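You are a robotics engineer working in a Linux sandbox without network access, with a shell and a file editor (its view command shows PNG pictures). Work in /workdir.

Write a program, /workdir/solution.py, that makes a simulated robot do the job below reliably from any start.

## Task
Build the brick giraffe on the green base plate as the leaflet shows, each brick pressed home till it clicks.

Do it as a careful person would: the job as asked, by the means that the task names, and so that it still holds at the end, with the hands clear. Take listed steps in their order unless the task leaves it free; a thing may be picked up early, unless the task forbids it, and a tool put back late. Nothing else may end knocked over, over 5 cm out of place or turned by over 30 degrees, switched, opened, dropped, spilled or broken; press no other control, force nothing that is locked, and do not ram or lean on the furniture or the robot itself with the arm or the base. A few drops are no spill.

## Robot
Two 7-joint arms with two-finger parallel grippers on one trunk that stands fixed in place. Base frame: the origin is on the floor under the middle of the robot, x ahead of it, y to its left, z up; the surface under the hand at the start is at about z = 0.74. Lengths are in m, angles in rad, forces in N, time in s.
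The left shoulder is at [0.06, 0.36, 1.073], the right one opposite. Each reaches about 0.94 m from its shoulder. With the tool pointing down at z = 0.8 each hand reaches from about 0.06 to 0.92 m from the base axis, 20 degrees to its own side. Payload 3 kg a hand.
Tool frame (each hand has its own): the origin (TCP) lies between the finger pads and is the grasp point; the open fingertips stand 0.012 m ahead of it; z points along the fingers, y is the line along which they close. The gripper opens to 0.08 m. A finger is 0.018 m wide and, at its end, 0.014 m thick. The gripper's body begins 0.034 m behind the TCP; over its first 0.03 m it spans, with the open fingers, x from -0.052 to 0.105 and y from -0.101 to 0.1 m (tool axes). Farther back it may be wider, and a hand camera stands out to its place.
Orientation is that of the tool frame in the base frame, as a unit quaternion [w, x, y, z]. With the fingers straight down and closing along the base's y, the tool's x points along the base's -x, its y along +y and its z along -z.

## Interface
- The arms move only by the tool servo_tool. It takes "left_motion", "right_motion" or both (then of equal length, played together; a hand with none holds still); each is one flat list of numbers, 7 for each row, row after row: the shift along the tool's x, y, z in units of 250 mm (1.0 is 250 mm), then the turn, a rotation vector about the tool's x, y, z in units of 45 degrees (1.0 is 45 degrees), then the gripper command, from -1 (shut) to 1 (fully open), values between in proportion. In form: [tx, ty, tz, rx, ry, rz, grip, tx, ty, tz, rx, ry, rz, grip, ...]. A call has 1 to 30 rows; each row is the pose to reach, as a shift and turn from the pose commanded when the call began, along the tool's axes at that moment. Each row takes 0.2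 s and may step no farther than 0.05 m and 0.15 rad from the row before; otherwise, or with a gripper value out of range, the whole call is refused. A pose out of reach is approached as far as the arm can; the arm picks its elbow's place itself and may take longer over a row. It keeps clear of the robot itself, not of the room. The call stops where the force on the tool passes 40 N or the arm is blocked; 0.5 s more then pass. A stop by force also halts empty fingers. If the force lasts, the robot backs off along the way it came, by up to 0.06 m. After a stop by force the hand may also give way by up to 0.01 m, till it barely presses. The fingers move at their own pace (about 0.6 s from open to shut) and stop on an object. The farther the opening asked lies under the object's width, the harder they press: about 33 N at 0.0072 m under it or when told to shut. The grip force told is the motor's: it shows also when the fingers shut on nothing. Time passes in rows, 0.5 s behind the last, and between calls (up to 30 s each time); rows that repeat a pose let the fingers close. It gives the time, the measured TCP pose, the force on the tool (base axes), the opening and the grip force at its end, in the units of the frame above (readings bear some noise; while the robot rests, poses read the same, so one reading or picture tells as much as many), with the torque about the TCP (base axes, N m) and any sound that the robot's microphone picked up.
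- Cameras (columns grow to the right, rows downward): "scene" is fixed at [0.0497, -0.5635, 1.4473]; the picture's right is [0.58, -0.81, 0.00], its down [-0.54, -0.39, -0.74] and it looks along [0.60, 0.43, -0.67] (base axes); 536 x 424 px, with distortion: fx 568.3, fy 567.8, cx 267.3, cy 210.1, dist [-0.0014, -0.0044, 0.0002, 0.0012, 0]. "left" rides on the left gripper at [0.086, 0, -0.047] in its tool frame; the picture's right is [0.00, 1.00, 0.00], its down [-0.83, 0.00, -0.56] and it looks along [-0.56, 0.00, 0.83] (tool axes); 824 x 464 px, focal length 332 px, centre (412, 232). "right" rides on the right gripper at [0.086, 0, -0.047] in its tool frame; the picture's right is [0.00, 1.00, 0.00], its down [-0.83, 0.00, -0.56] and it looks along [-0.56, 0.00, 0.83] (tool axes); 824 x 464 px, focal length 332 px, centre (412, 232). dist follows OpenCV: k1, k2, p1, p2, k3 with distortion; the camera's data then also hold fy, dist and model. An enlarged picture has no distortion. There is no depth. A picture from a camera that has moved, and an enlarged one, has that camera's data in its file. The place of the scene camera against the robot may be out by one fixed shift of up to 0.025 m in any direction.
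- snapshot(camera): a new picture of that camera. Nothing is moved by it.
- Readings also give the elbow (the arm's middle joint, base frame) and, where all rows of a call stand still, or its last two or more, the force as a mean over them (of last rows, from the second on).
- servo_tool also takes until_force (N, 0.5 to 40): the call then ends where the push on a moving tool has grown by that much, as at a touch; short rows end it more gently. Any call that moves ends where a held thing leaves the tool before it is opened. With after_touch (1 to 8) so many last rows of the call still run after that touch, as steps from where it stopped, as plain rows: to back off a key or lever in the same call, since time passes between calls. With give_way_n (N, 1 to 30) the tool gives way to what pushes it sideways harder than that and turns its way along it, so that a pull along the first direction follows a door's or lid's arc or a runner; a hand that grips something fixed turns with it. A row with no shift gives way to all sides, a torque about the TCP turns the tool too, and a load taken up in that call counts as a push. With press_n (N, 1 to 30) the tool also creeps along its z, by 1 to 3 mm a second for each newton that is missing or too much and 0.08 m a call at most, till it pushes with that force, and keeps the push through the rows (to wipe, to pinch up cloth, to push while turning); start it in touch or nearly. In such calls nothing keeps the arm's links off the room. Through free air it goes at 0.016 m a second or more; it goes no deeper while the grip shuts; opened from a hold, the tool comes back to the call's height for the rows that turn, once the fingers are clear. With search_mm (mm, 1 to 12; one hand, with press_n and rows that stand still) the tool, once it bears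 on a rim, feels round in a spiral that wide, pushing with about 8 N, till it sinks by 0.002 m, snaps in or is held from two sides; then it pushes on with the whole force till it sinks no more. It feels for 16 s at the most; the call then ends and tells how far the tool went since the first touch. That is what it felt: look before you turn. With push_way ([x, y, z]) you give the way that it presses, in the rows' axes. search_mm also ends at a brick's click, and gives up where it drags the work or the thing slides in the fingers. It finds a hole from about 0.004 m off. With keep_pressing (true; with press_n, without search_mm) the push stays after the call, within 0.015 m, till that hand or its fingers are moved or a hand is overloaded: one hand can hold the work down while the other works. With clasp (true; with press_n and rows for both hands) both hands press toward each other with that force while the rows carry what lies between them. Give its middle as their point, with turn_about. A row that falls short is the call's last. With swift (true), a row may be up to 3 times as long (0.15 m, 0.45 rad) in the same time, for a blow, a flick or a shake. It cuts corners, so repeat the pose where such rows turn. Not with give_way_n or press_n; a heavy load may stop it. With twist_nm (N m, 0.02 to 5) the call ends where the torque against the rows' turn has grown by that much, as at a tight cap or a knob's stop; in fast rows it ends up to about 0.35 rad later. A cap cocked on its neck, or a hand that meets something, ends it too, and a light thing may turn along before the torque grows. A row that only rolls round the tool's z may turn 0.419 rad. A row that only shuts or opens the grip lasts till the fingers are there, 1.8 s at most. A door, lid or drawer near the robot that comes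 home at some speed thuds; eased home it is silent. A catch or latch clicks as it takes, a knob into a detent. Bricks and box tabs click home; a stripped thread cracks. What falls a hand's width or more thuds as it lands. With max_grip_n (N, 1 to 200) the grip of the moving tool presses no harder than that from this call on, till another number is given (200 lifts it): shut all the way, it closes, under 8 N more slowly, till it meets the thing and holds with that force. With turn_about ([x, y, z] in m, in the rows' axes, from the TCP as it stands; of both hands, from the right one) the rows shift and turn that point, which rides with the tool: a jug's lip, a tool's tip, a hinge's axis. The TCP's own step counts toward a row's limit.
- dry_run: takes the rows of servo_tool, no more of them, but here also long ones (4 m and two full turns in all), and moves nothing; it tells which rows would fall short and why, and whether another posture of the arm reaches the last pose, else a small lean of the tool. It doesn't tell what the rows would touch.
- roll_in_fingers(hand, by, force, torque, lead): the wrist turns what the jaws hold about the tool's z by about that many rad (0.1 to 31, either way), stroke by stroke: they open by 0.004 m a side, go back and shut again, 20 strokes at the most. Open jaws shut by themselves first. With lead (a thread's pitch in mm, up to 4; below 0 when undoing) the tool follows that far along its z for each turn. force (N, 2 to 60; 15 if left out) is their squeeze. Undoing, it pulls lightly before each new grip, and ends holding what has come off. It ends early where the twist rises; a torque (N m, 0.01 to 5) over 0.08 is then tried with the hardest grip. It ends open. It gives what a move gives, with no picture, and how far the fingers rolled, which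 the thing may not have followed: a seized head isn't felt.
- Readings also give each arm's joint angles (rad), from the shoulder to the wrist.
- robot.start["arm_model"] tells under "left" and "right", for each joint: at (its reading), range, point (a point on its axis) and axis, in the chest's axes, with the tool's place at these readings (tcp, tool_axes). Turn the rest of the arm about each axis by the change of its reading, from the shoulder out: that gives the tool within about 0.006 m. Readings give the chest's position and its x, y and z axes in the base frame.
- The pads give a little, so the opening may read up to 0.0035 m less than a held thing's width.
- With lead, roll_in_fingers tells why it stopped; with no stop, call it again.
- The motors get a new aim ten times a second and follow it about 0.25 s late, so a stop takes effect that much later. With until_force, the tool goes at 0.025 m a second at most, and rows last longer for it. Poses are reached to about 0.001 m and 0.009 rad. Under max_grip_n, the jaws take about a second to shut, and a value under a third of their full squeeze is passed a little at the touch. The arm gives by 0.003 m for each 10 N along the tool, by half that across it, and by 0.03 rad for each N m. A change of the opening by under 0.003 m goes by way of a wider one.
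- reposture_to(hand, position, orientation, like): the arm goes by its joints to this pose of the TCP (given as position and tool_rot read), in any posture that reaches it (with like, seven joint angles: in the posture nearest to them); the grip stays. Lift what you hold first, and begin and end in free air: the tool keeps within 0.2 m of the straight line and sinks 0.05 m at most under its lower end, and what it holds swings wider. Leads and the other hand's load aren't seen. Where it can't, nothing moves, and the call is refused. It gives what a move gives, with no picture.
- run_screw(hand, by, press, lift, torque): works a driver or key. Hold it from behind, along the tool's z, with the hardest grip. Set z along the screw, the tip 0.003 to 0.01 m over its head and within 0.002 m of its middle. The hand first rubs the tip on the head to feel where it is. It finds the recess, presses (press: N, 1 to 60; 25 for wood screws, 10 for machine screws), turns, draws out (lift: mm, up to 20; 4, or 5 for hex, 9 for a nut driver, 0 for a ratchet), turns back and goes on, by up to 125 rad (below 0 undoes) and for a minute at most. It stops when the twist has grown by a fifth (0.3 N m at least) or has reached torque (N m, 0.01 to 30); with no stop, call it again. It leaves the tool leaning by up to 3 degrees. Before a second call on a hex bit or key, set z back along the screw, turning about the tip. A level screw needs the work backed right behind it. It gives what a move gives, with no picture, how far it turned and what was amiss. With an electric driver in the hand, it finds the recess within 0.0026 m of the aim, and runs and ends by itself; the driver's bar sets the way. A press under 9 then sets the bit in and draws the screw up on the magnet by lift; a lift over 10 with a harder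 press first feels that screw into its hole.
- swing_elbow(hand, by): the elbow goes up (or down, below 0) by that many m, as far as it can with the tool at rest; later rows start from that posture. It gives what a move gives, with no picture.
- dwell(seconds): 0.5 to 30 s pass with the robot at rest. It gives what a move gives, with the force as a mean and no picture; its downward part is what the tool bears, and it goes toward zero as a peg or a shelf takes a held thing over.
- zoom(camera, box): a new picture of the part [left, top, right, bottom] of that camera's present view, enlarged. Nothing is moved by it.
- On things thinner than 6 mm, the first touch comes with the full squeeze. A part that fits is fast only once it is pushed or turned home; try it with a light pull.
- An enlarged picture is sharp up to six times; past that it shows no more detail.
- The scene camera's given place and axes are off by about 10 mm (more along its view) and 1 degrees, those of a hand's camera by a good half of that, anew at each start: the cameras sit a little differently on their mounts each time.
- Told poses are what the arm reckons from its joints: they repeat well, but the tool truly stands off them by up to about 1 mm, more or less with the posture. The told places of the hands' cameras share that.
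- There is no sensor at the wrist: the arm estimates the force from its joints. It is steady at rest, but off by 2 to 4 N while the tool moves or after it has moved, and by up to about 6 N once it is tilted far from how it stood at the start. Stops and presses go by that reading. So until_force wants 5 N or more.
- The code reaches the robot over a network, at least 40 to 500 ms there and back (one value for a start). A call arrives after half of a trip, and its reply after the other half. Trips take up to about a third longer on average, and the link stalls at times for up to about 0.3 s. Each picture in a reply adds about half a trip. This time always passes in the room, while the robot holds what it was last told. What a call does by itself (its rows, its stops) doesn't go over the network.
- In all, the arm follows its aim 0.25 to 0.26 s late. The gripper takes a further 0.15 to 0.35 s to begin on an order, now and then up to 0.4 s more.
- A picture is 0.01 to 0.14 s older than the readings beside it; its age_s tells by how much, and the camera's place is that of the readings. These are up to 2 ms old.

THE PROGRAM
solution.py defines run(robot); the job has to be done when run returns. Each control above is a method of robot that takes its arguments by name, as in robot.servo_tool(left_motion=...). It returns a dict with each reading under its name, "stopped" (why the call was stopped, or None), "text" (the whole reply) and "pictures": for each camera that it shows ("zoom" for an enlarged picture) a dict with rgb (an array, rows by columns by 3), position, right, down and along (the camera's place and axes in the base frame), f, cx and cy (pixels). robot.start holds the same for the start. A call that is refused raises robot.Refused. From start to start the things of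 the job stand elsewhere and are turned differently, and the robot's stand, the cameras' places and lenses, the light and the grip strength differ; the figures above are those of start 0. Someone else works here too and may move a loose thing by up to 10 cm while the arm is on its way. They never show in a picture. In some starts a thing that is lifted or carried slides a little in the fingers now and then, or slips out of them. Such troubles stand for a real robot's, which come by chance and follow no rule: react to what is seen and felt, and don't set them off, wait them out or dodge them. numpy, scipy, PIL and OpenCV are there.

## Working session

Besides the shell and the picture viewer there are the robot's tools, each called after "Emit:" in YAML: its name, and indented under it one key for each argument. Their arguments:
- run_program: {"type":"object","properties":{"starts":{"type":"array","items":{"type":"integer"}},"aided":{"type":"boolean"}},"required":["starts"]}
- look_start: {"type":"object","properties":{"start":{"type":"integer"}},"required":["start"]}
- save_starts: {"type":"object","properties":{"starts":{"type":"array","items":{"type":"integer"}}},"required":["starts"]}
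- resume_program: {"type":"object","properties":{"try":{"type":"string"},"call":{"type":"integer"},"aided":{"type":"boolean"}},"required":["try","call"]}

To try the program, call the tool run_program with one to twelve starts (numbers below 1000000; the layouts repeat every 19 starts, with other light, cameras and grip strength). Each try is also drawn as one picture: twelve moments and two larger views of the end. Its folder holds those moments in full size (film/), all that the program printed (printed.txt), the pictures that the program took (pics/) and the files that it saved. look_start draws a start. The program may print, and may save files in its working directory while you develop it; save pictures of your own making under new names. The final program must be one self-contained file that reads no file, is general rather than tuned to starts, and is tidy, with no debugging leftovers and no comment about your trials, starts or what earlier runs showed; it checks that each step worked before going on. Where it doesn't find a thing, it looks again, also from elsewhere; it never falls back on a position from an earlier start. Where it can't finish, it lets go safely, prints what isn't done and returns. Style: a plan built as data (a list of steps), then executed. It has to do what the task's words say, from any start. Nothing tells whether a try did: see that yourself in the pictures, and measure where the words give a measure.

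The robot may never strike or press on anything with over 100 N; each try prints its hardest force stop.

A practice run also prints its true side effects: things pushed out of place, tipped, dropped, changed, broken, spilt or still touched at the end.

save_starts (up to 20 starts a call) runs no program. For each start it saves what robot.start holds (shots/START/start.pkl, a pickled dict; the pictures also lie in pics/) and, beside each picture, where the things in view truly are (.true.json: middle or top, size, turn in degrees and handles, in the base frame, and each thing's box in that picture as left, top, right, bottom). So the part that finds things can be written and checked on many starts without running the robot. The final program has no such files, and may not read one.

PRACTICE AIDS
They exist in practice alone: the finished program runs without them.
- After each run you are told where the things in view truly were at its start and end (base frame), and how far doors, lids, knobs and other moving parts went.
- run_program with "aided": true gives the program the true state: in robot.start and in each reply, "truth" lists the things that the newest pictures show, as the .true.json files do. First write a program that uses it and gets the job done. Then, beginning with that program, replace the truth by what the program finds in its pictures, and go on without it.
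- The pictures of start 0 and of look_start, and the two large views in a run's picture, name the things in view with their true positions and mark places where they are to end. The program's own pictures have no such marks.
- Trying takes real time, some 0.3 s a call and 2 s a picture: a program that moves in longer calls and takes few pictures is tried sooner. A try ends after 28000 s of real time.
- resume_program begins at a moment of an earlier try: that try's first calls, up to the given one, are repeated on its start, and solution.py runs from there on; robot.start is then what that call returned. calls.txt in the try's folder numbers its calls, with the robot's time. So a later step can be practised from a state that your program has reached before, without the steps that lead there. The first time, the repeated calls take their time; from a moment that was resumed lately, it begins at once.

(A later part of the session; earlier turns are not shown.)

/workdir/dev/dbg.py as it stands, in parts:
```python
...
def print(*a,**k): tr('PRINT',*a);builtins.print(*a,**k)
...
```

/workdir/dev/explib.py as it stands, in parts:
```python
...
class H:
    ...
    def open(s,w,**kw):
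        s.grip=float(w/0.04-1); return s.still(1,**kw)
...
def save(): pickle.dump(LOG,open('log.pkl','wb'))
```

View /workdir/dev/m31.png

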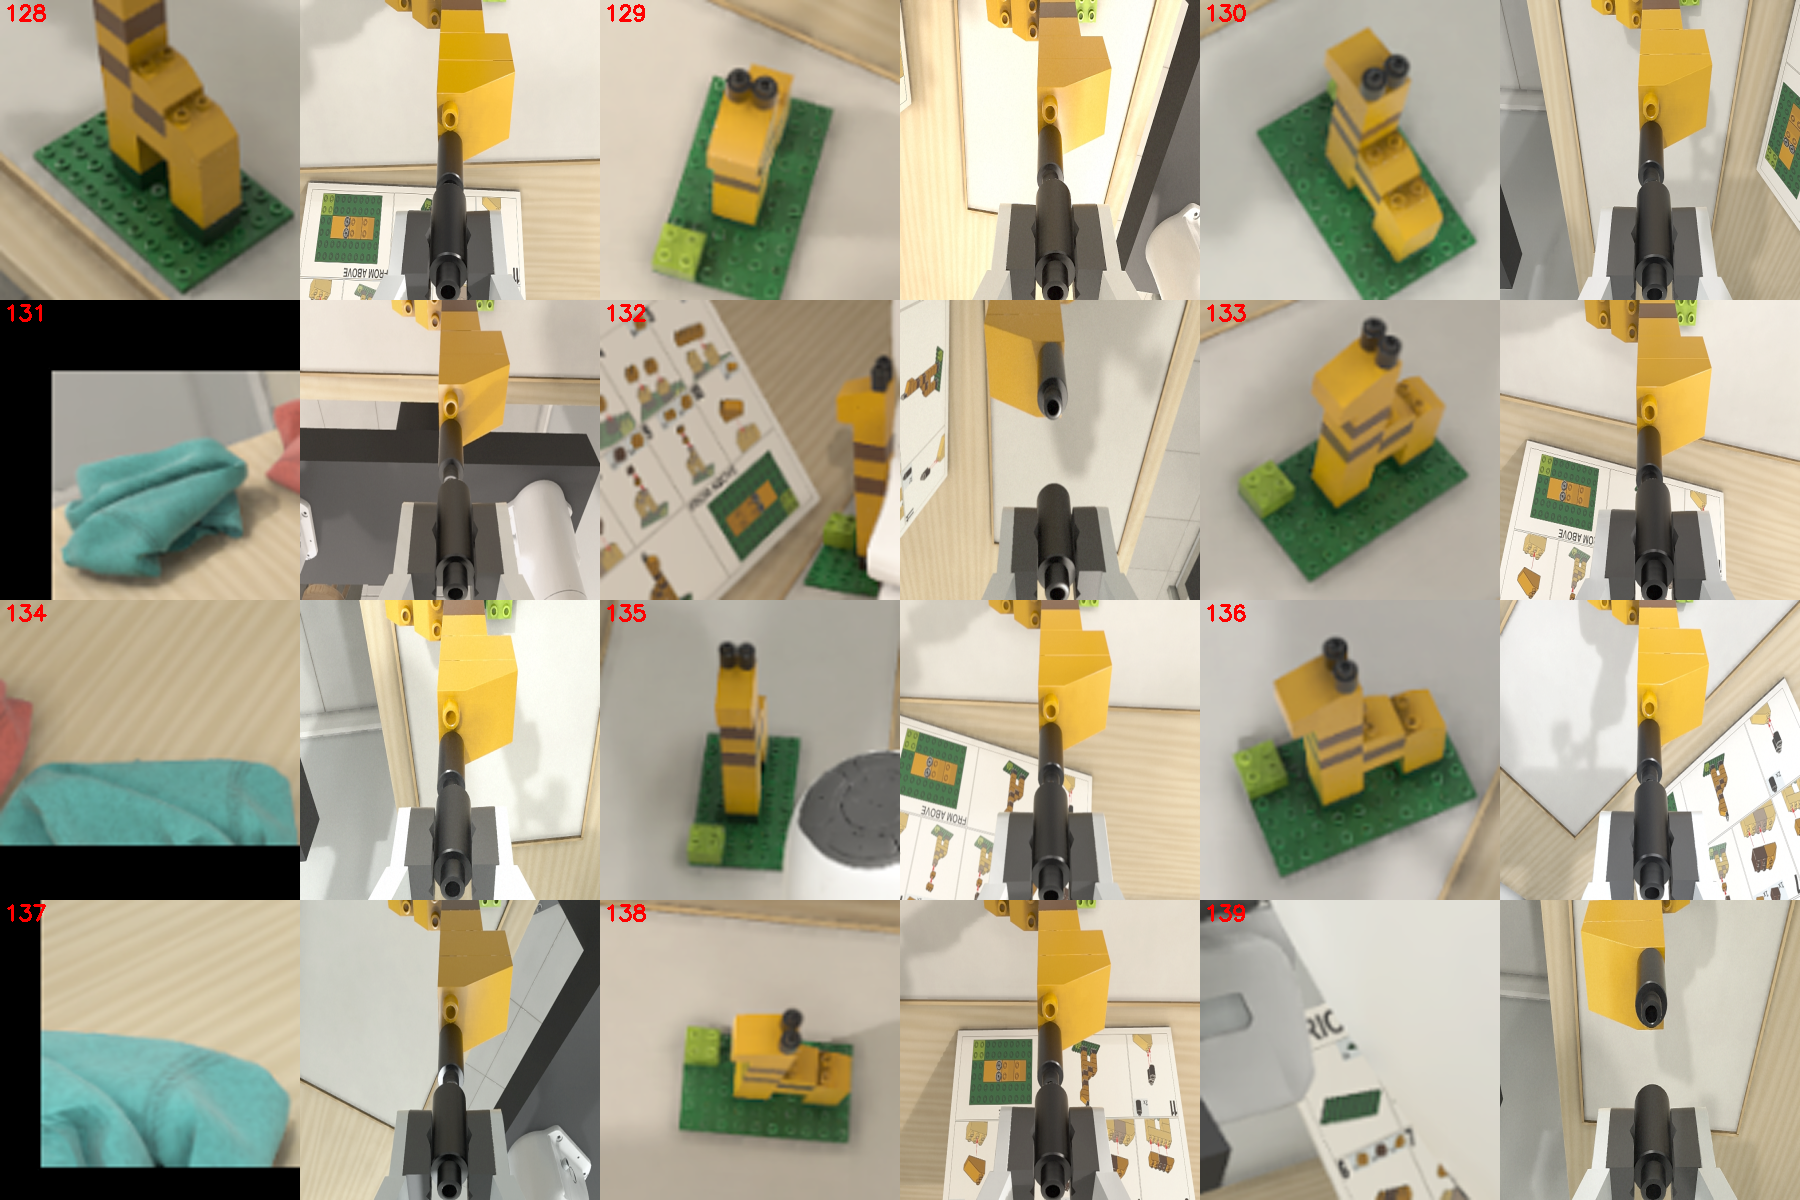

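```bash
cd /workdir; python - <<'E'
import glob, numpy as np, cv2
from PIL import Image
t=[]
for s in (128,131,134,137,139):
    f=sorted(glob.glob(f'runs/031_start{s}/film/*'))[-1]
    im=np.array(Image.open(f).convert('RGB'))
    im=cv2.resize(im,None,fx=1.4,fy=1.4,interpolation=cv2.INTER_CUBIC)
    im=(255*(im/255.)**0.8).astype(np.uint8)
    cv2.putText(im,str(s),(4,20),0,0.7,(255,0,0),2); t.append(im)
t.append(np.zeros_like(t[0]))
Image.fromarray(np.vstack([np.hstack(t[i:i+2]) for i in range(0,6,2)])).save('dev/m31b.png')
E
cmp solution.py runs/031_start139/solution.py && echo same; grep -n "#" solution.py | head -40
```

```text
same
19:# ---------------------------------------------------------------------------------- the bricks
33:# Studs along x, studs along y, and the form. A slope has its studs at -x and falls toward +x.
44:# ------------------------------------------------------------------------------------ the plan
46:# The leaflet's step, the brick, and its middle in the columns, rows and layers of the view from
47:# above (column 0 at the tail, row 0 at the bottom), with its turn in degrees and the place along
48:# its length where the fingers take it so as to press amid the studs that it covers.
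73:# --------------------------------------------------------------------- poses (4 x 4 matrices)
132:# -------------------------------------------------------------------------------------- shapes
134:# Edge samples (points, tangents, the length each stands for), convex solids as sets of planes,
135:# samples along the axes of round parts (point, radius, length), and the corners of the hull.
297:# ------------------------------------------------------------------------------------ pictures
428:# ---------------------------------------------------------------- fitting shapes to pictures
430:# How far a fit may plausibly stray from its first guess: turns about x, y, z, shifts along them.
527:# ------------------------------------------------------------------------------------- colours
529:# The range of hue (degrees), saturation and brightness, with the tray's grey taken as white.
567:# ------------------------------------------------------------------------------ finding things
780:# ----------------------------------------------------------------------------------- the hands
787:# How far the arm gives, in m for each N that it presses down: upward, and away from the shoulder.
972:# ----------------------------------------------------------------- the scene and the room in it
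978:# How far round the tray, to the robot and the right, then ahead and to the left, bricks are sought.
1198:# ------------------------------------------------------------------------------- choosing grasps
1204:# The tool's pose in a brick's frame, the brick's width between the fingers, how awkward that is,
1205:# and the pose over the ground in which the brick is let go again.
1207:# A grip on a brick that is first turned into itself (spin), and the opening on the way down.
1474:# ------------------------------------------------------------------------------- doing the job
1478:# Where, in the plate's x and y, a brick that did not go on is aimed at the following tries.
1480:# The greatest heights over its seat of a brick that is home, that has found its studs, and that rests on them.
1534:    # Moving
1572:    # Looking
1715:    # Handling
```

View /workdir/dev/m31b.png

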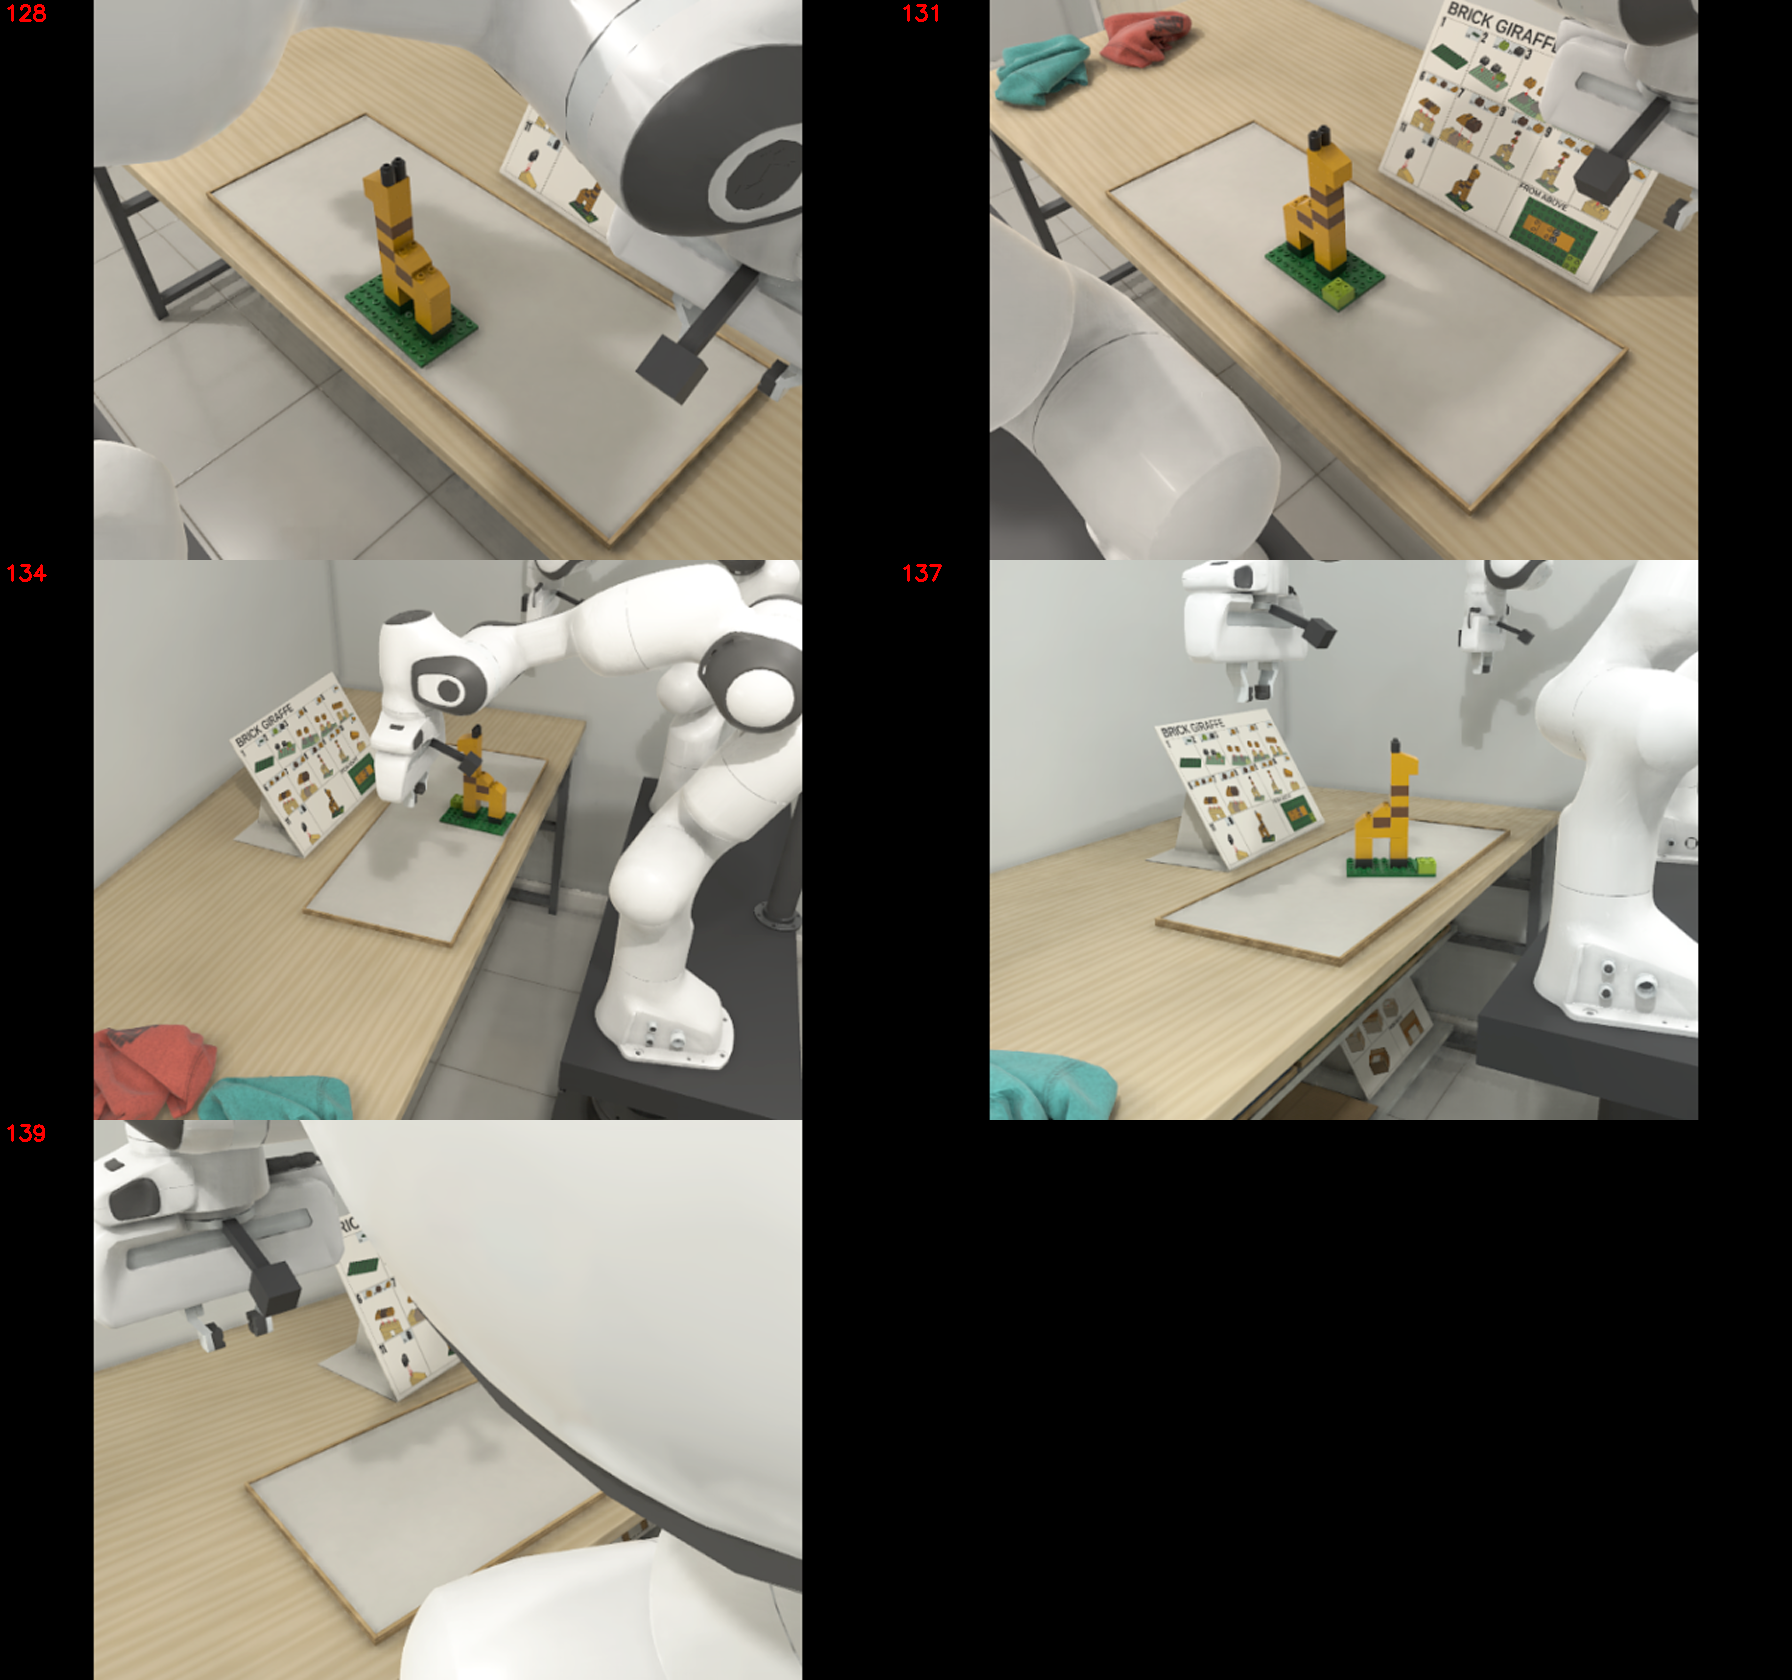

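View /workdir/runs/031_start139/film.png

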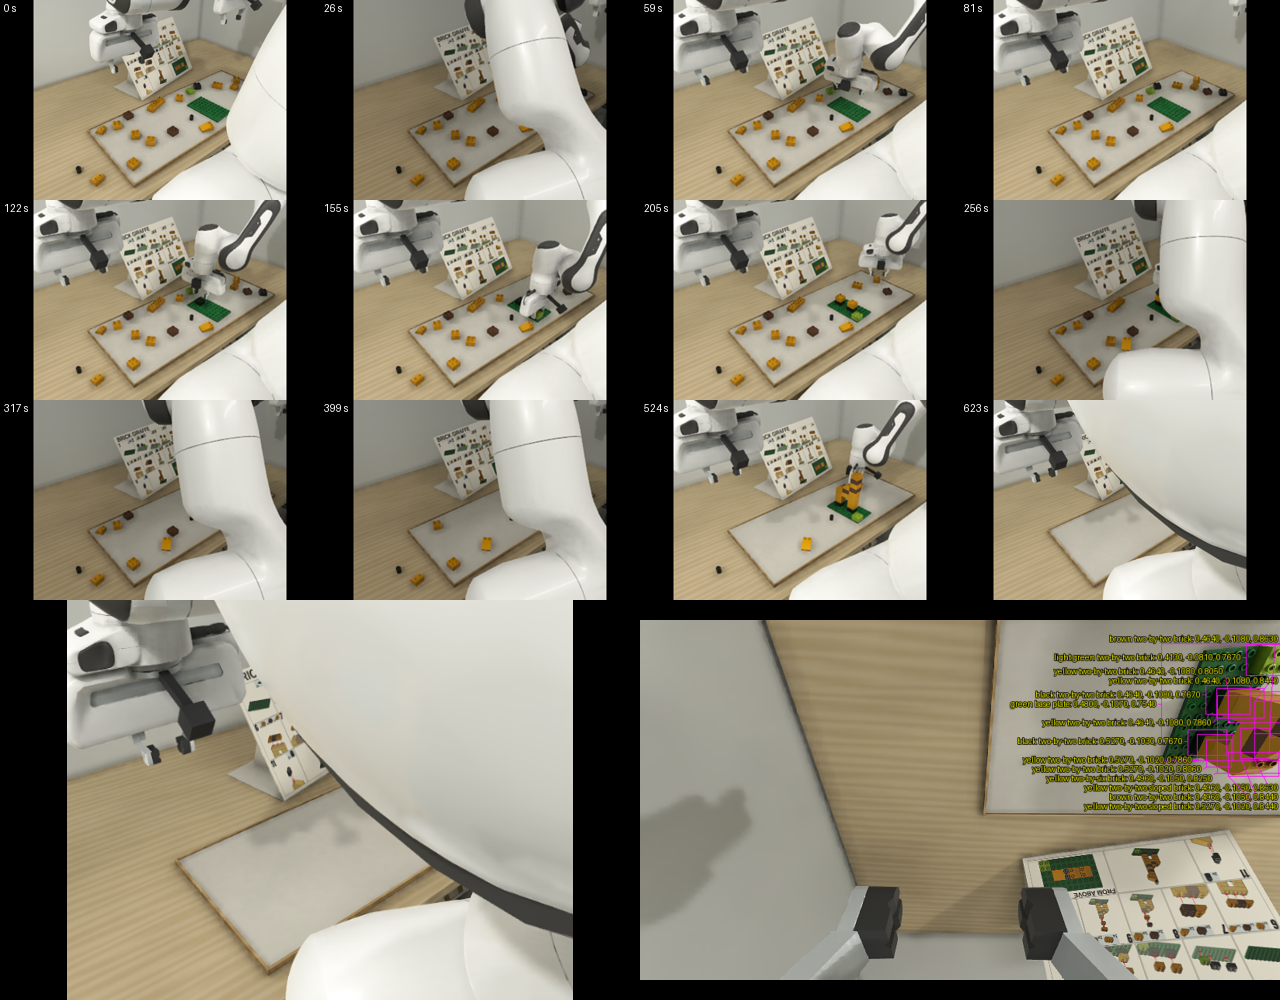

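```bash
cd /workdir; cp solution.py dev/final_v6.py; cat > solution.py <<'E'
import numpy as np
def run(robot):
    print(robot.start.get("right_position"), robot.start.get("right_tool_rot"))
    rows = [[0, 0, -0.04 * k / 0.25, 0, 0, 0, 1] for k in (1, 2, 3)]
    rows += [[0, 0.035 * k / 0.25, -0.12 / 0.25, 0, 0, 0, 1] for k in (1, 2, 3, 4)]
    r = robot.servo_tool(right_motion=[float(v) for row in rows for v in row])
    print(r["right_position"], r["stopped"])
    robot.snapshot(camera="right")
E
tail -2 runs/031_start139/calls.txt
```

```text
304 619.4 s servo_tool
305 622.8 s servo_tool
```

Emit:
resume_program:
  try: "031_start139"
  call: 305

```text
start 139: the program ran to its end; ended at 625 s after 2 calls; force stops 0; side effects: none; picture: runs/032_start139/film.png
truly, at the start (base frame, m): green base plate middle [0.485, -0.111, 0.754], turned 5.0 degrees; black two-by-two brick middle [0.638, -0.201, 0.761], turned 149.0 degrees; light green two-by-two brick middle [0.627, -0.143, 0.761], turned 168.0 degrees; yellow two-by-two brick middle [0.555, -0.399, 0.761], turned -50.0 degrees; yellow two-by-two brick middle [0.615, -0.064, 0.761], turned 131.0 degrees; yellow two-by-two brick middle [0.429, 0.308, 0.761], turned 98.0 degrees; yellow two-by-two brick middle [0.52, -0.335, 0.761], turned -84.0 degrees; yellow two-by-six brick middle [0.641, 0.049, 0.761], turned -72.0 degrees; yellow two-by-two sloped brick middle [0.458, 0.423, 0.752], turned 10.0 degrees; brown two-by-two brick middle [0.467, 0.107, 0.761], turned 3.0 degrees; yellow two-by-two brick middle [0.476, 0.203, 0.761], turned -47.0 degrees; yellow two-by-two sloped brick middle [0.643, 0.312, 0.761], turned 31.0 degrees; brown two-by-two brick middle [0.456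, -0.347, 0.761], turned 63.0 degrees; yellow two-by-two brick middle [0.627, 0.251, 0.761], turned 160.0 degrees; brown two-by-two brick middle [0.653, 0.184, 0.761], turned 4.0 degrees; yellow two-by-two brick middle [0.538, 0.227, 0.761], turned 150.0 degrees
truly, at the end (base frame, m): green base plate middle [0.48, -0.107, 0.754], turned 5.0 degrees; black two-by-two brick middle [0.527, -0.103, 0.767], turned -175.0 degrees; black two-by-two brick middle [0.464, -0.108, 0.767], turned -85.0 degrees; light green two-by-two brick middle [0.413, -0.081, 0.767], turned -175.0 degrees; yellow two-by-two brick middle [0.527, -0.102, 0.806], turned -85.0 degrees; yellow two-by-two brick middle [0.527, -0.102, 0.786], turned 95.0 degrees; yellow two-by-two brick middle [0.464, -0.108, 0.921], turned 95.0 degrees; yellow two-by-two brick middle [0.464, -0.108, 0.786], turned -85.0 degrees; yellow two-by-six brick middle [0.496, -0.105, 0.825], turned -175.0 degrees; yellow two-by-two sloped brick middle [0.496, -0.105, 0.863], turned 5.0 degrees; brown two-by-two brick middle [0.496, -0.105, 0.844], turned 5.0 degrees; yellow two-by-two brick middle [0.464, -0.108, 0.844], turned -85.0 degrees; yellow two-by-two sloped brick middle [0.527, -0.102, 0.844], turned 5.0 degrees; brown two-by-two brick middle [0.464, -0.108, 0.901], turned 95.0 degrees; yellow two-by-two brick middle [0.464, -0.108, 0.882], turned -175.0 degrees; brown two-by-two brick middle [0.464, -0.108, 0.863], turned 5.0 degrees
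[0.4584, -0.4852, 1.1006] [0.001, -0.002, 1.0, 0.001]
[0.4578, -0.3452, 1.221] None
```

```bash
cd /workdir; cp dev/final_v6.py solution.py; cmp solution.py runs/031_start139/solution.py && echo restored; ls runs/032_start139/pics; cp $(ls runs/032_start139/pics/*right.png | tail -1) dev/m32.png
```

```text
restored
354_right.json
354_right.png
```

View /workdir/dev/m32.png

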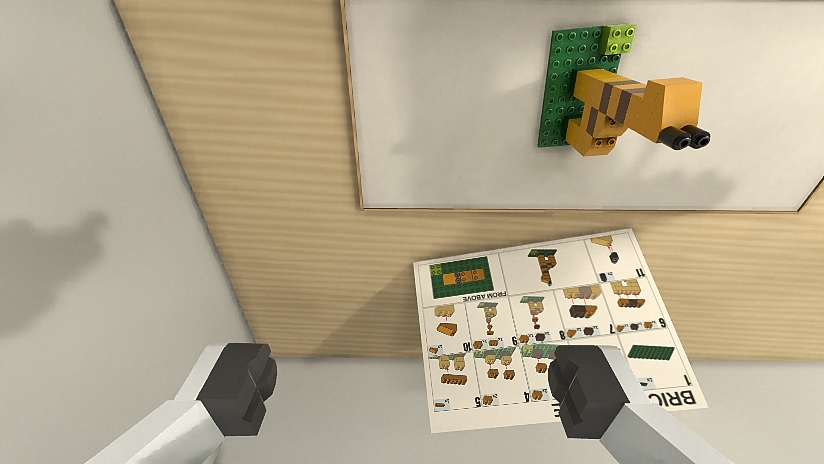

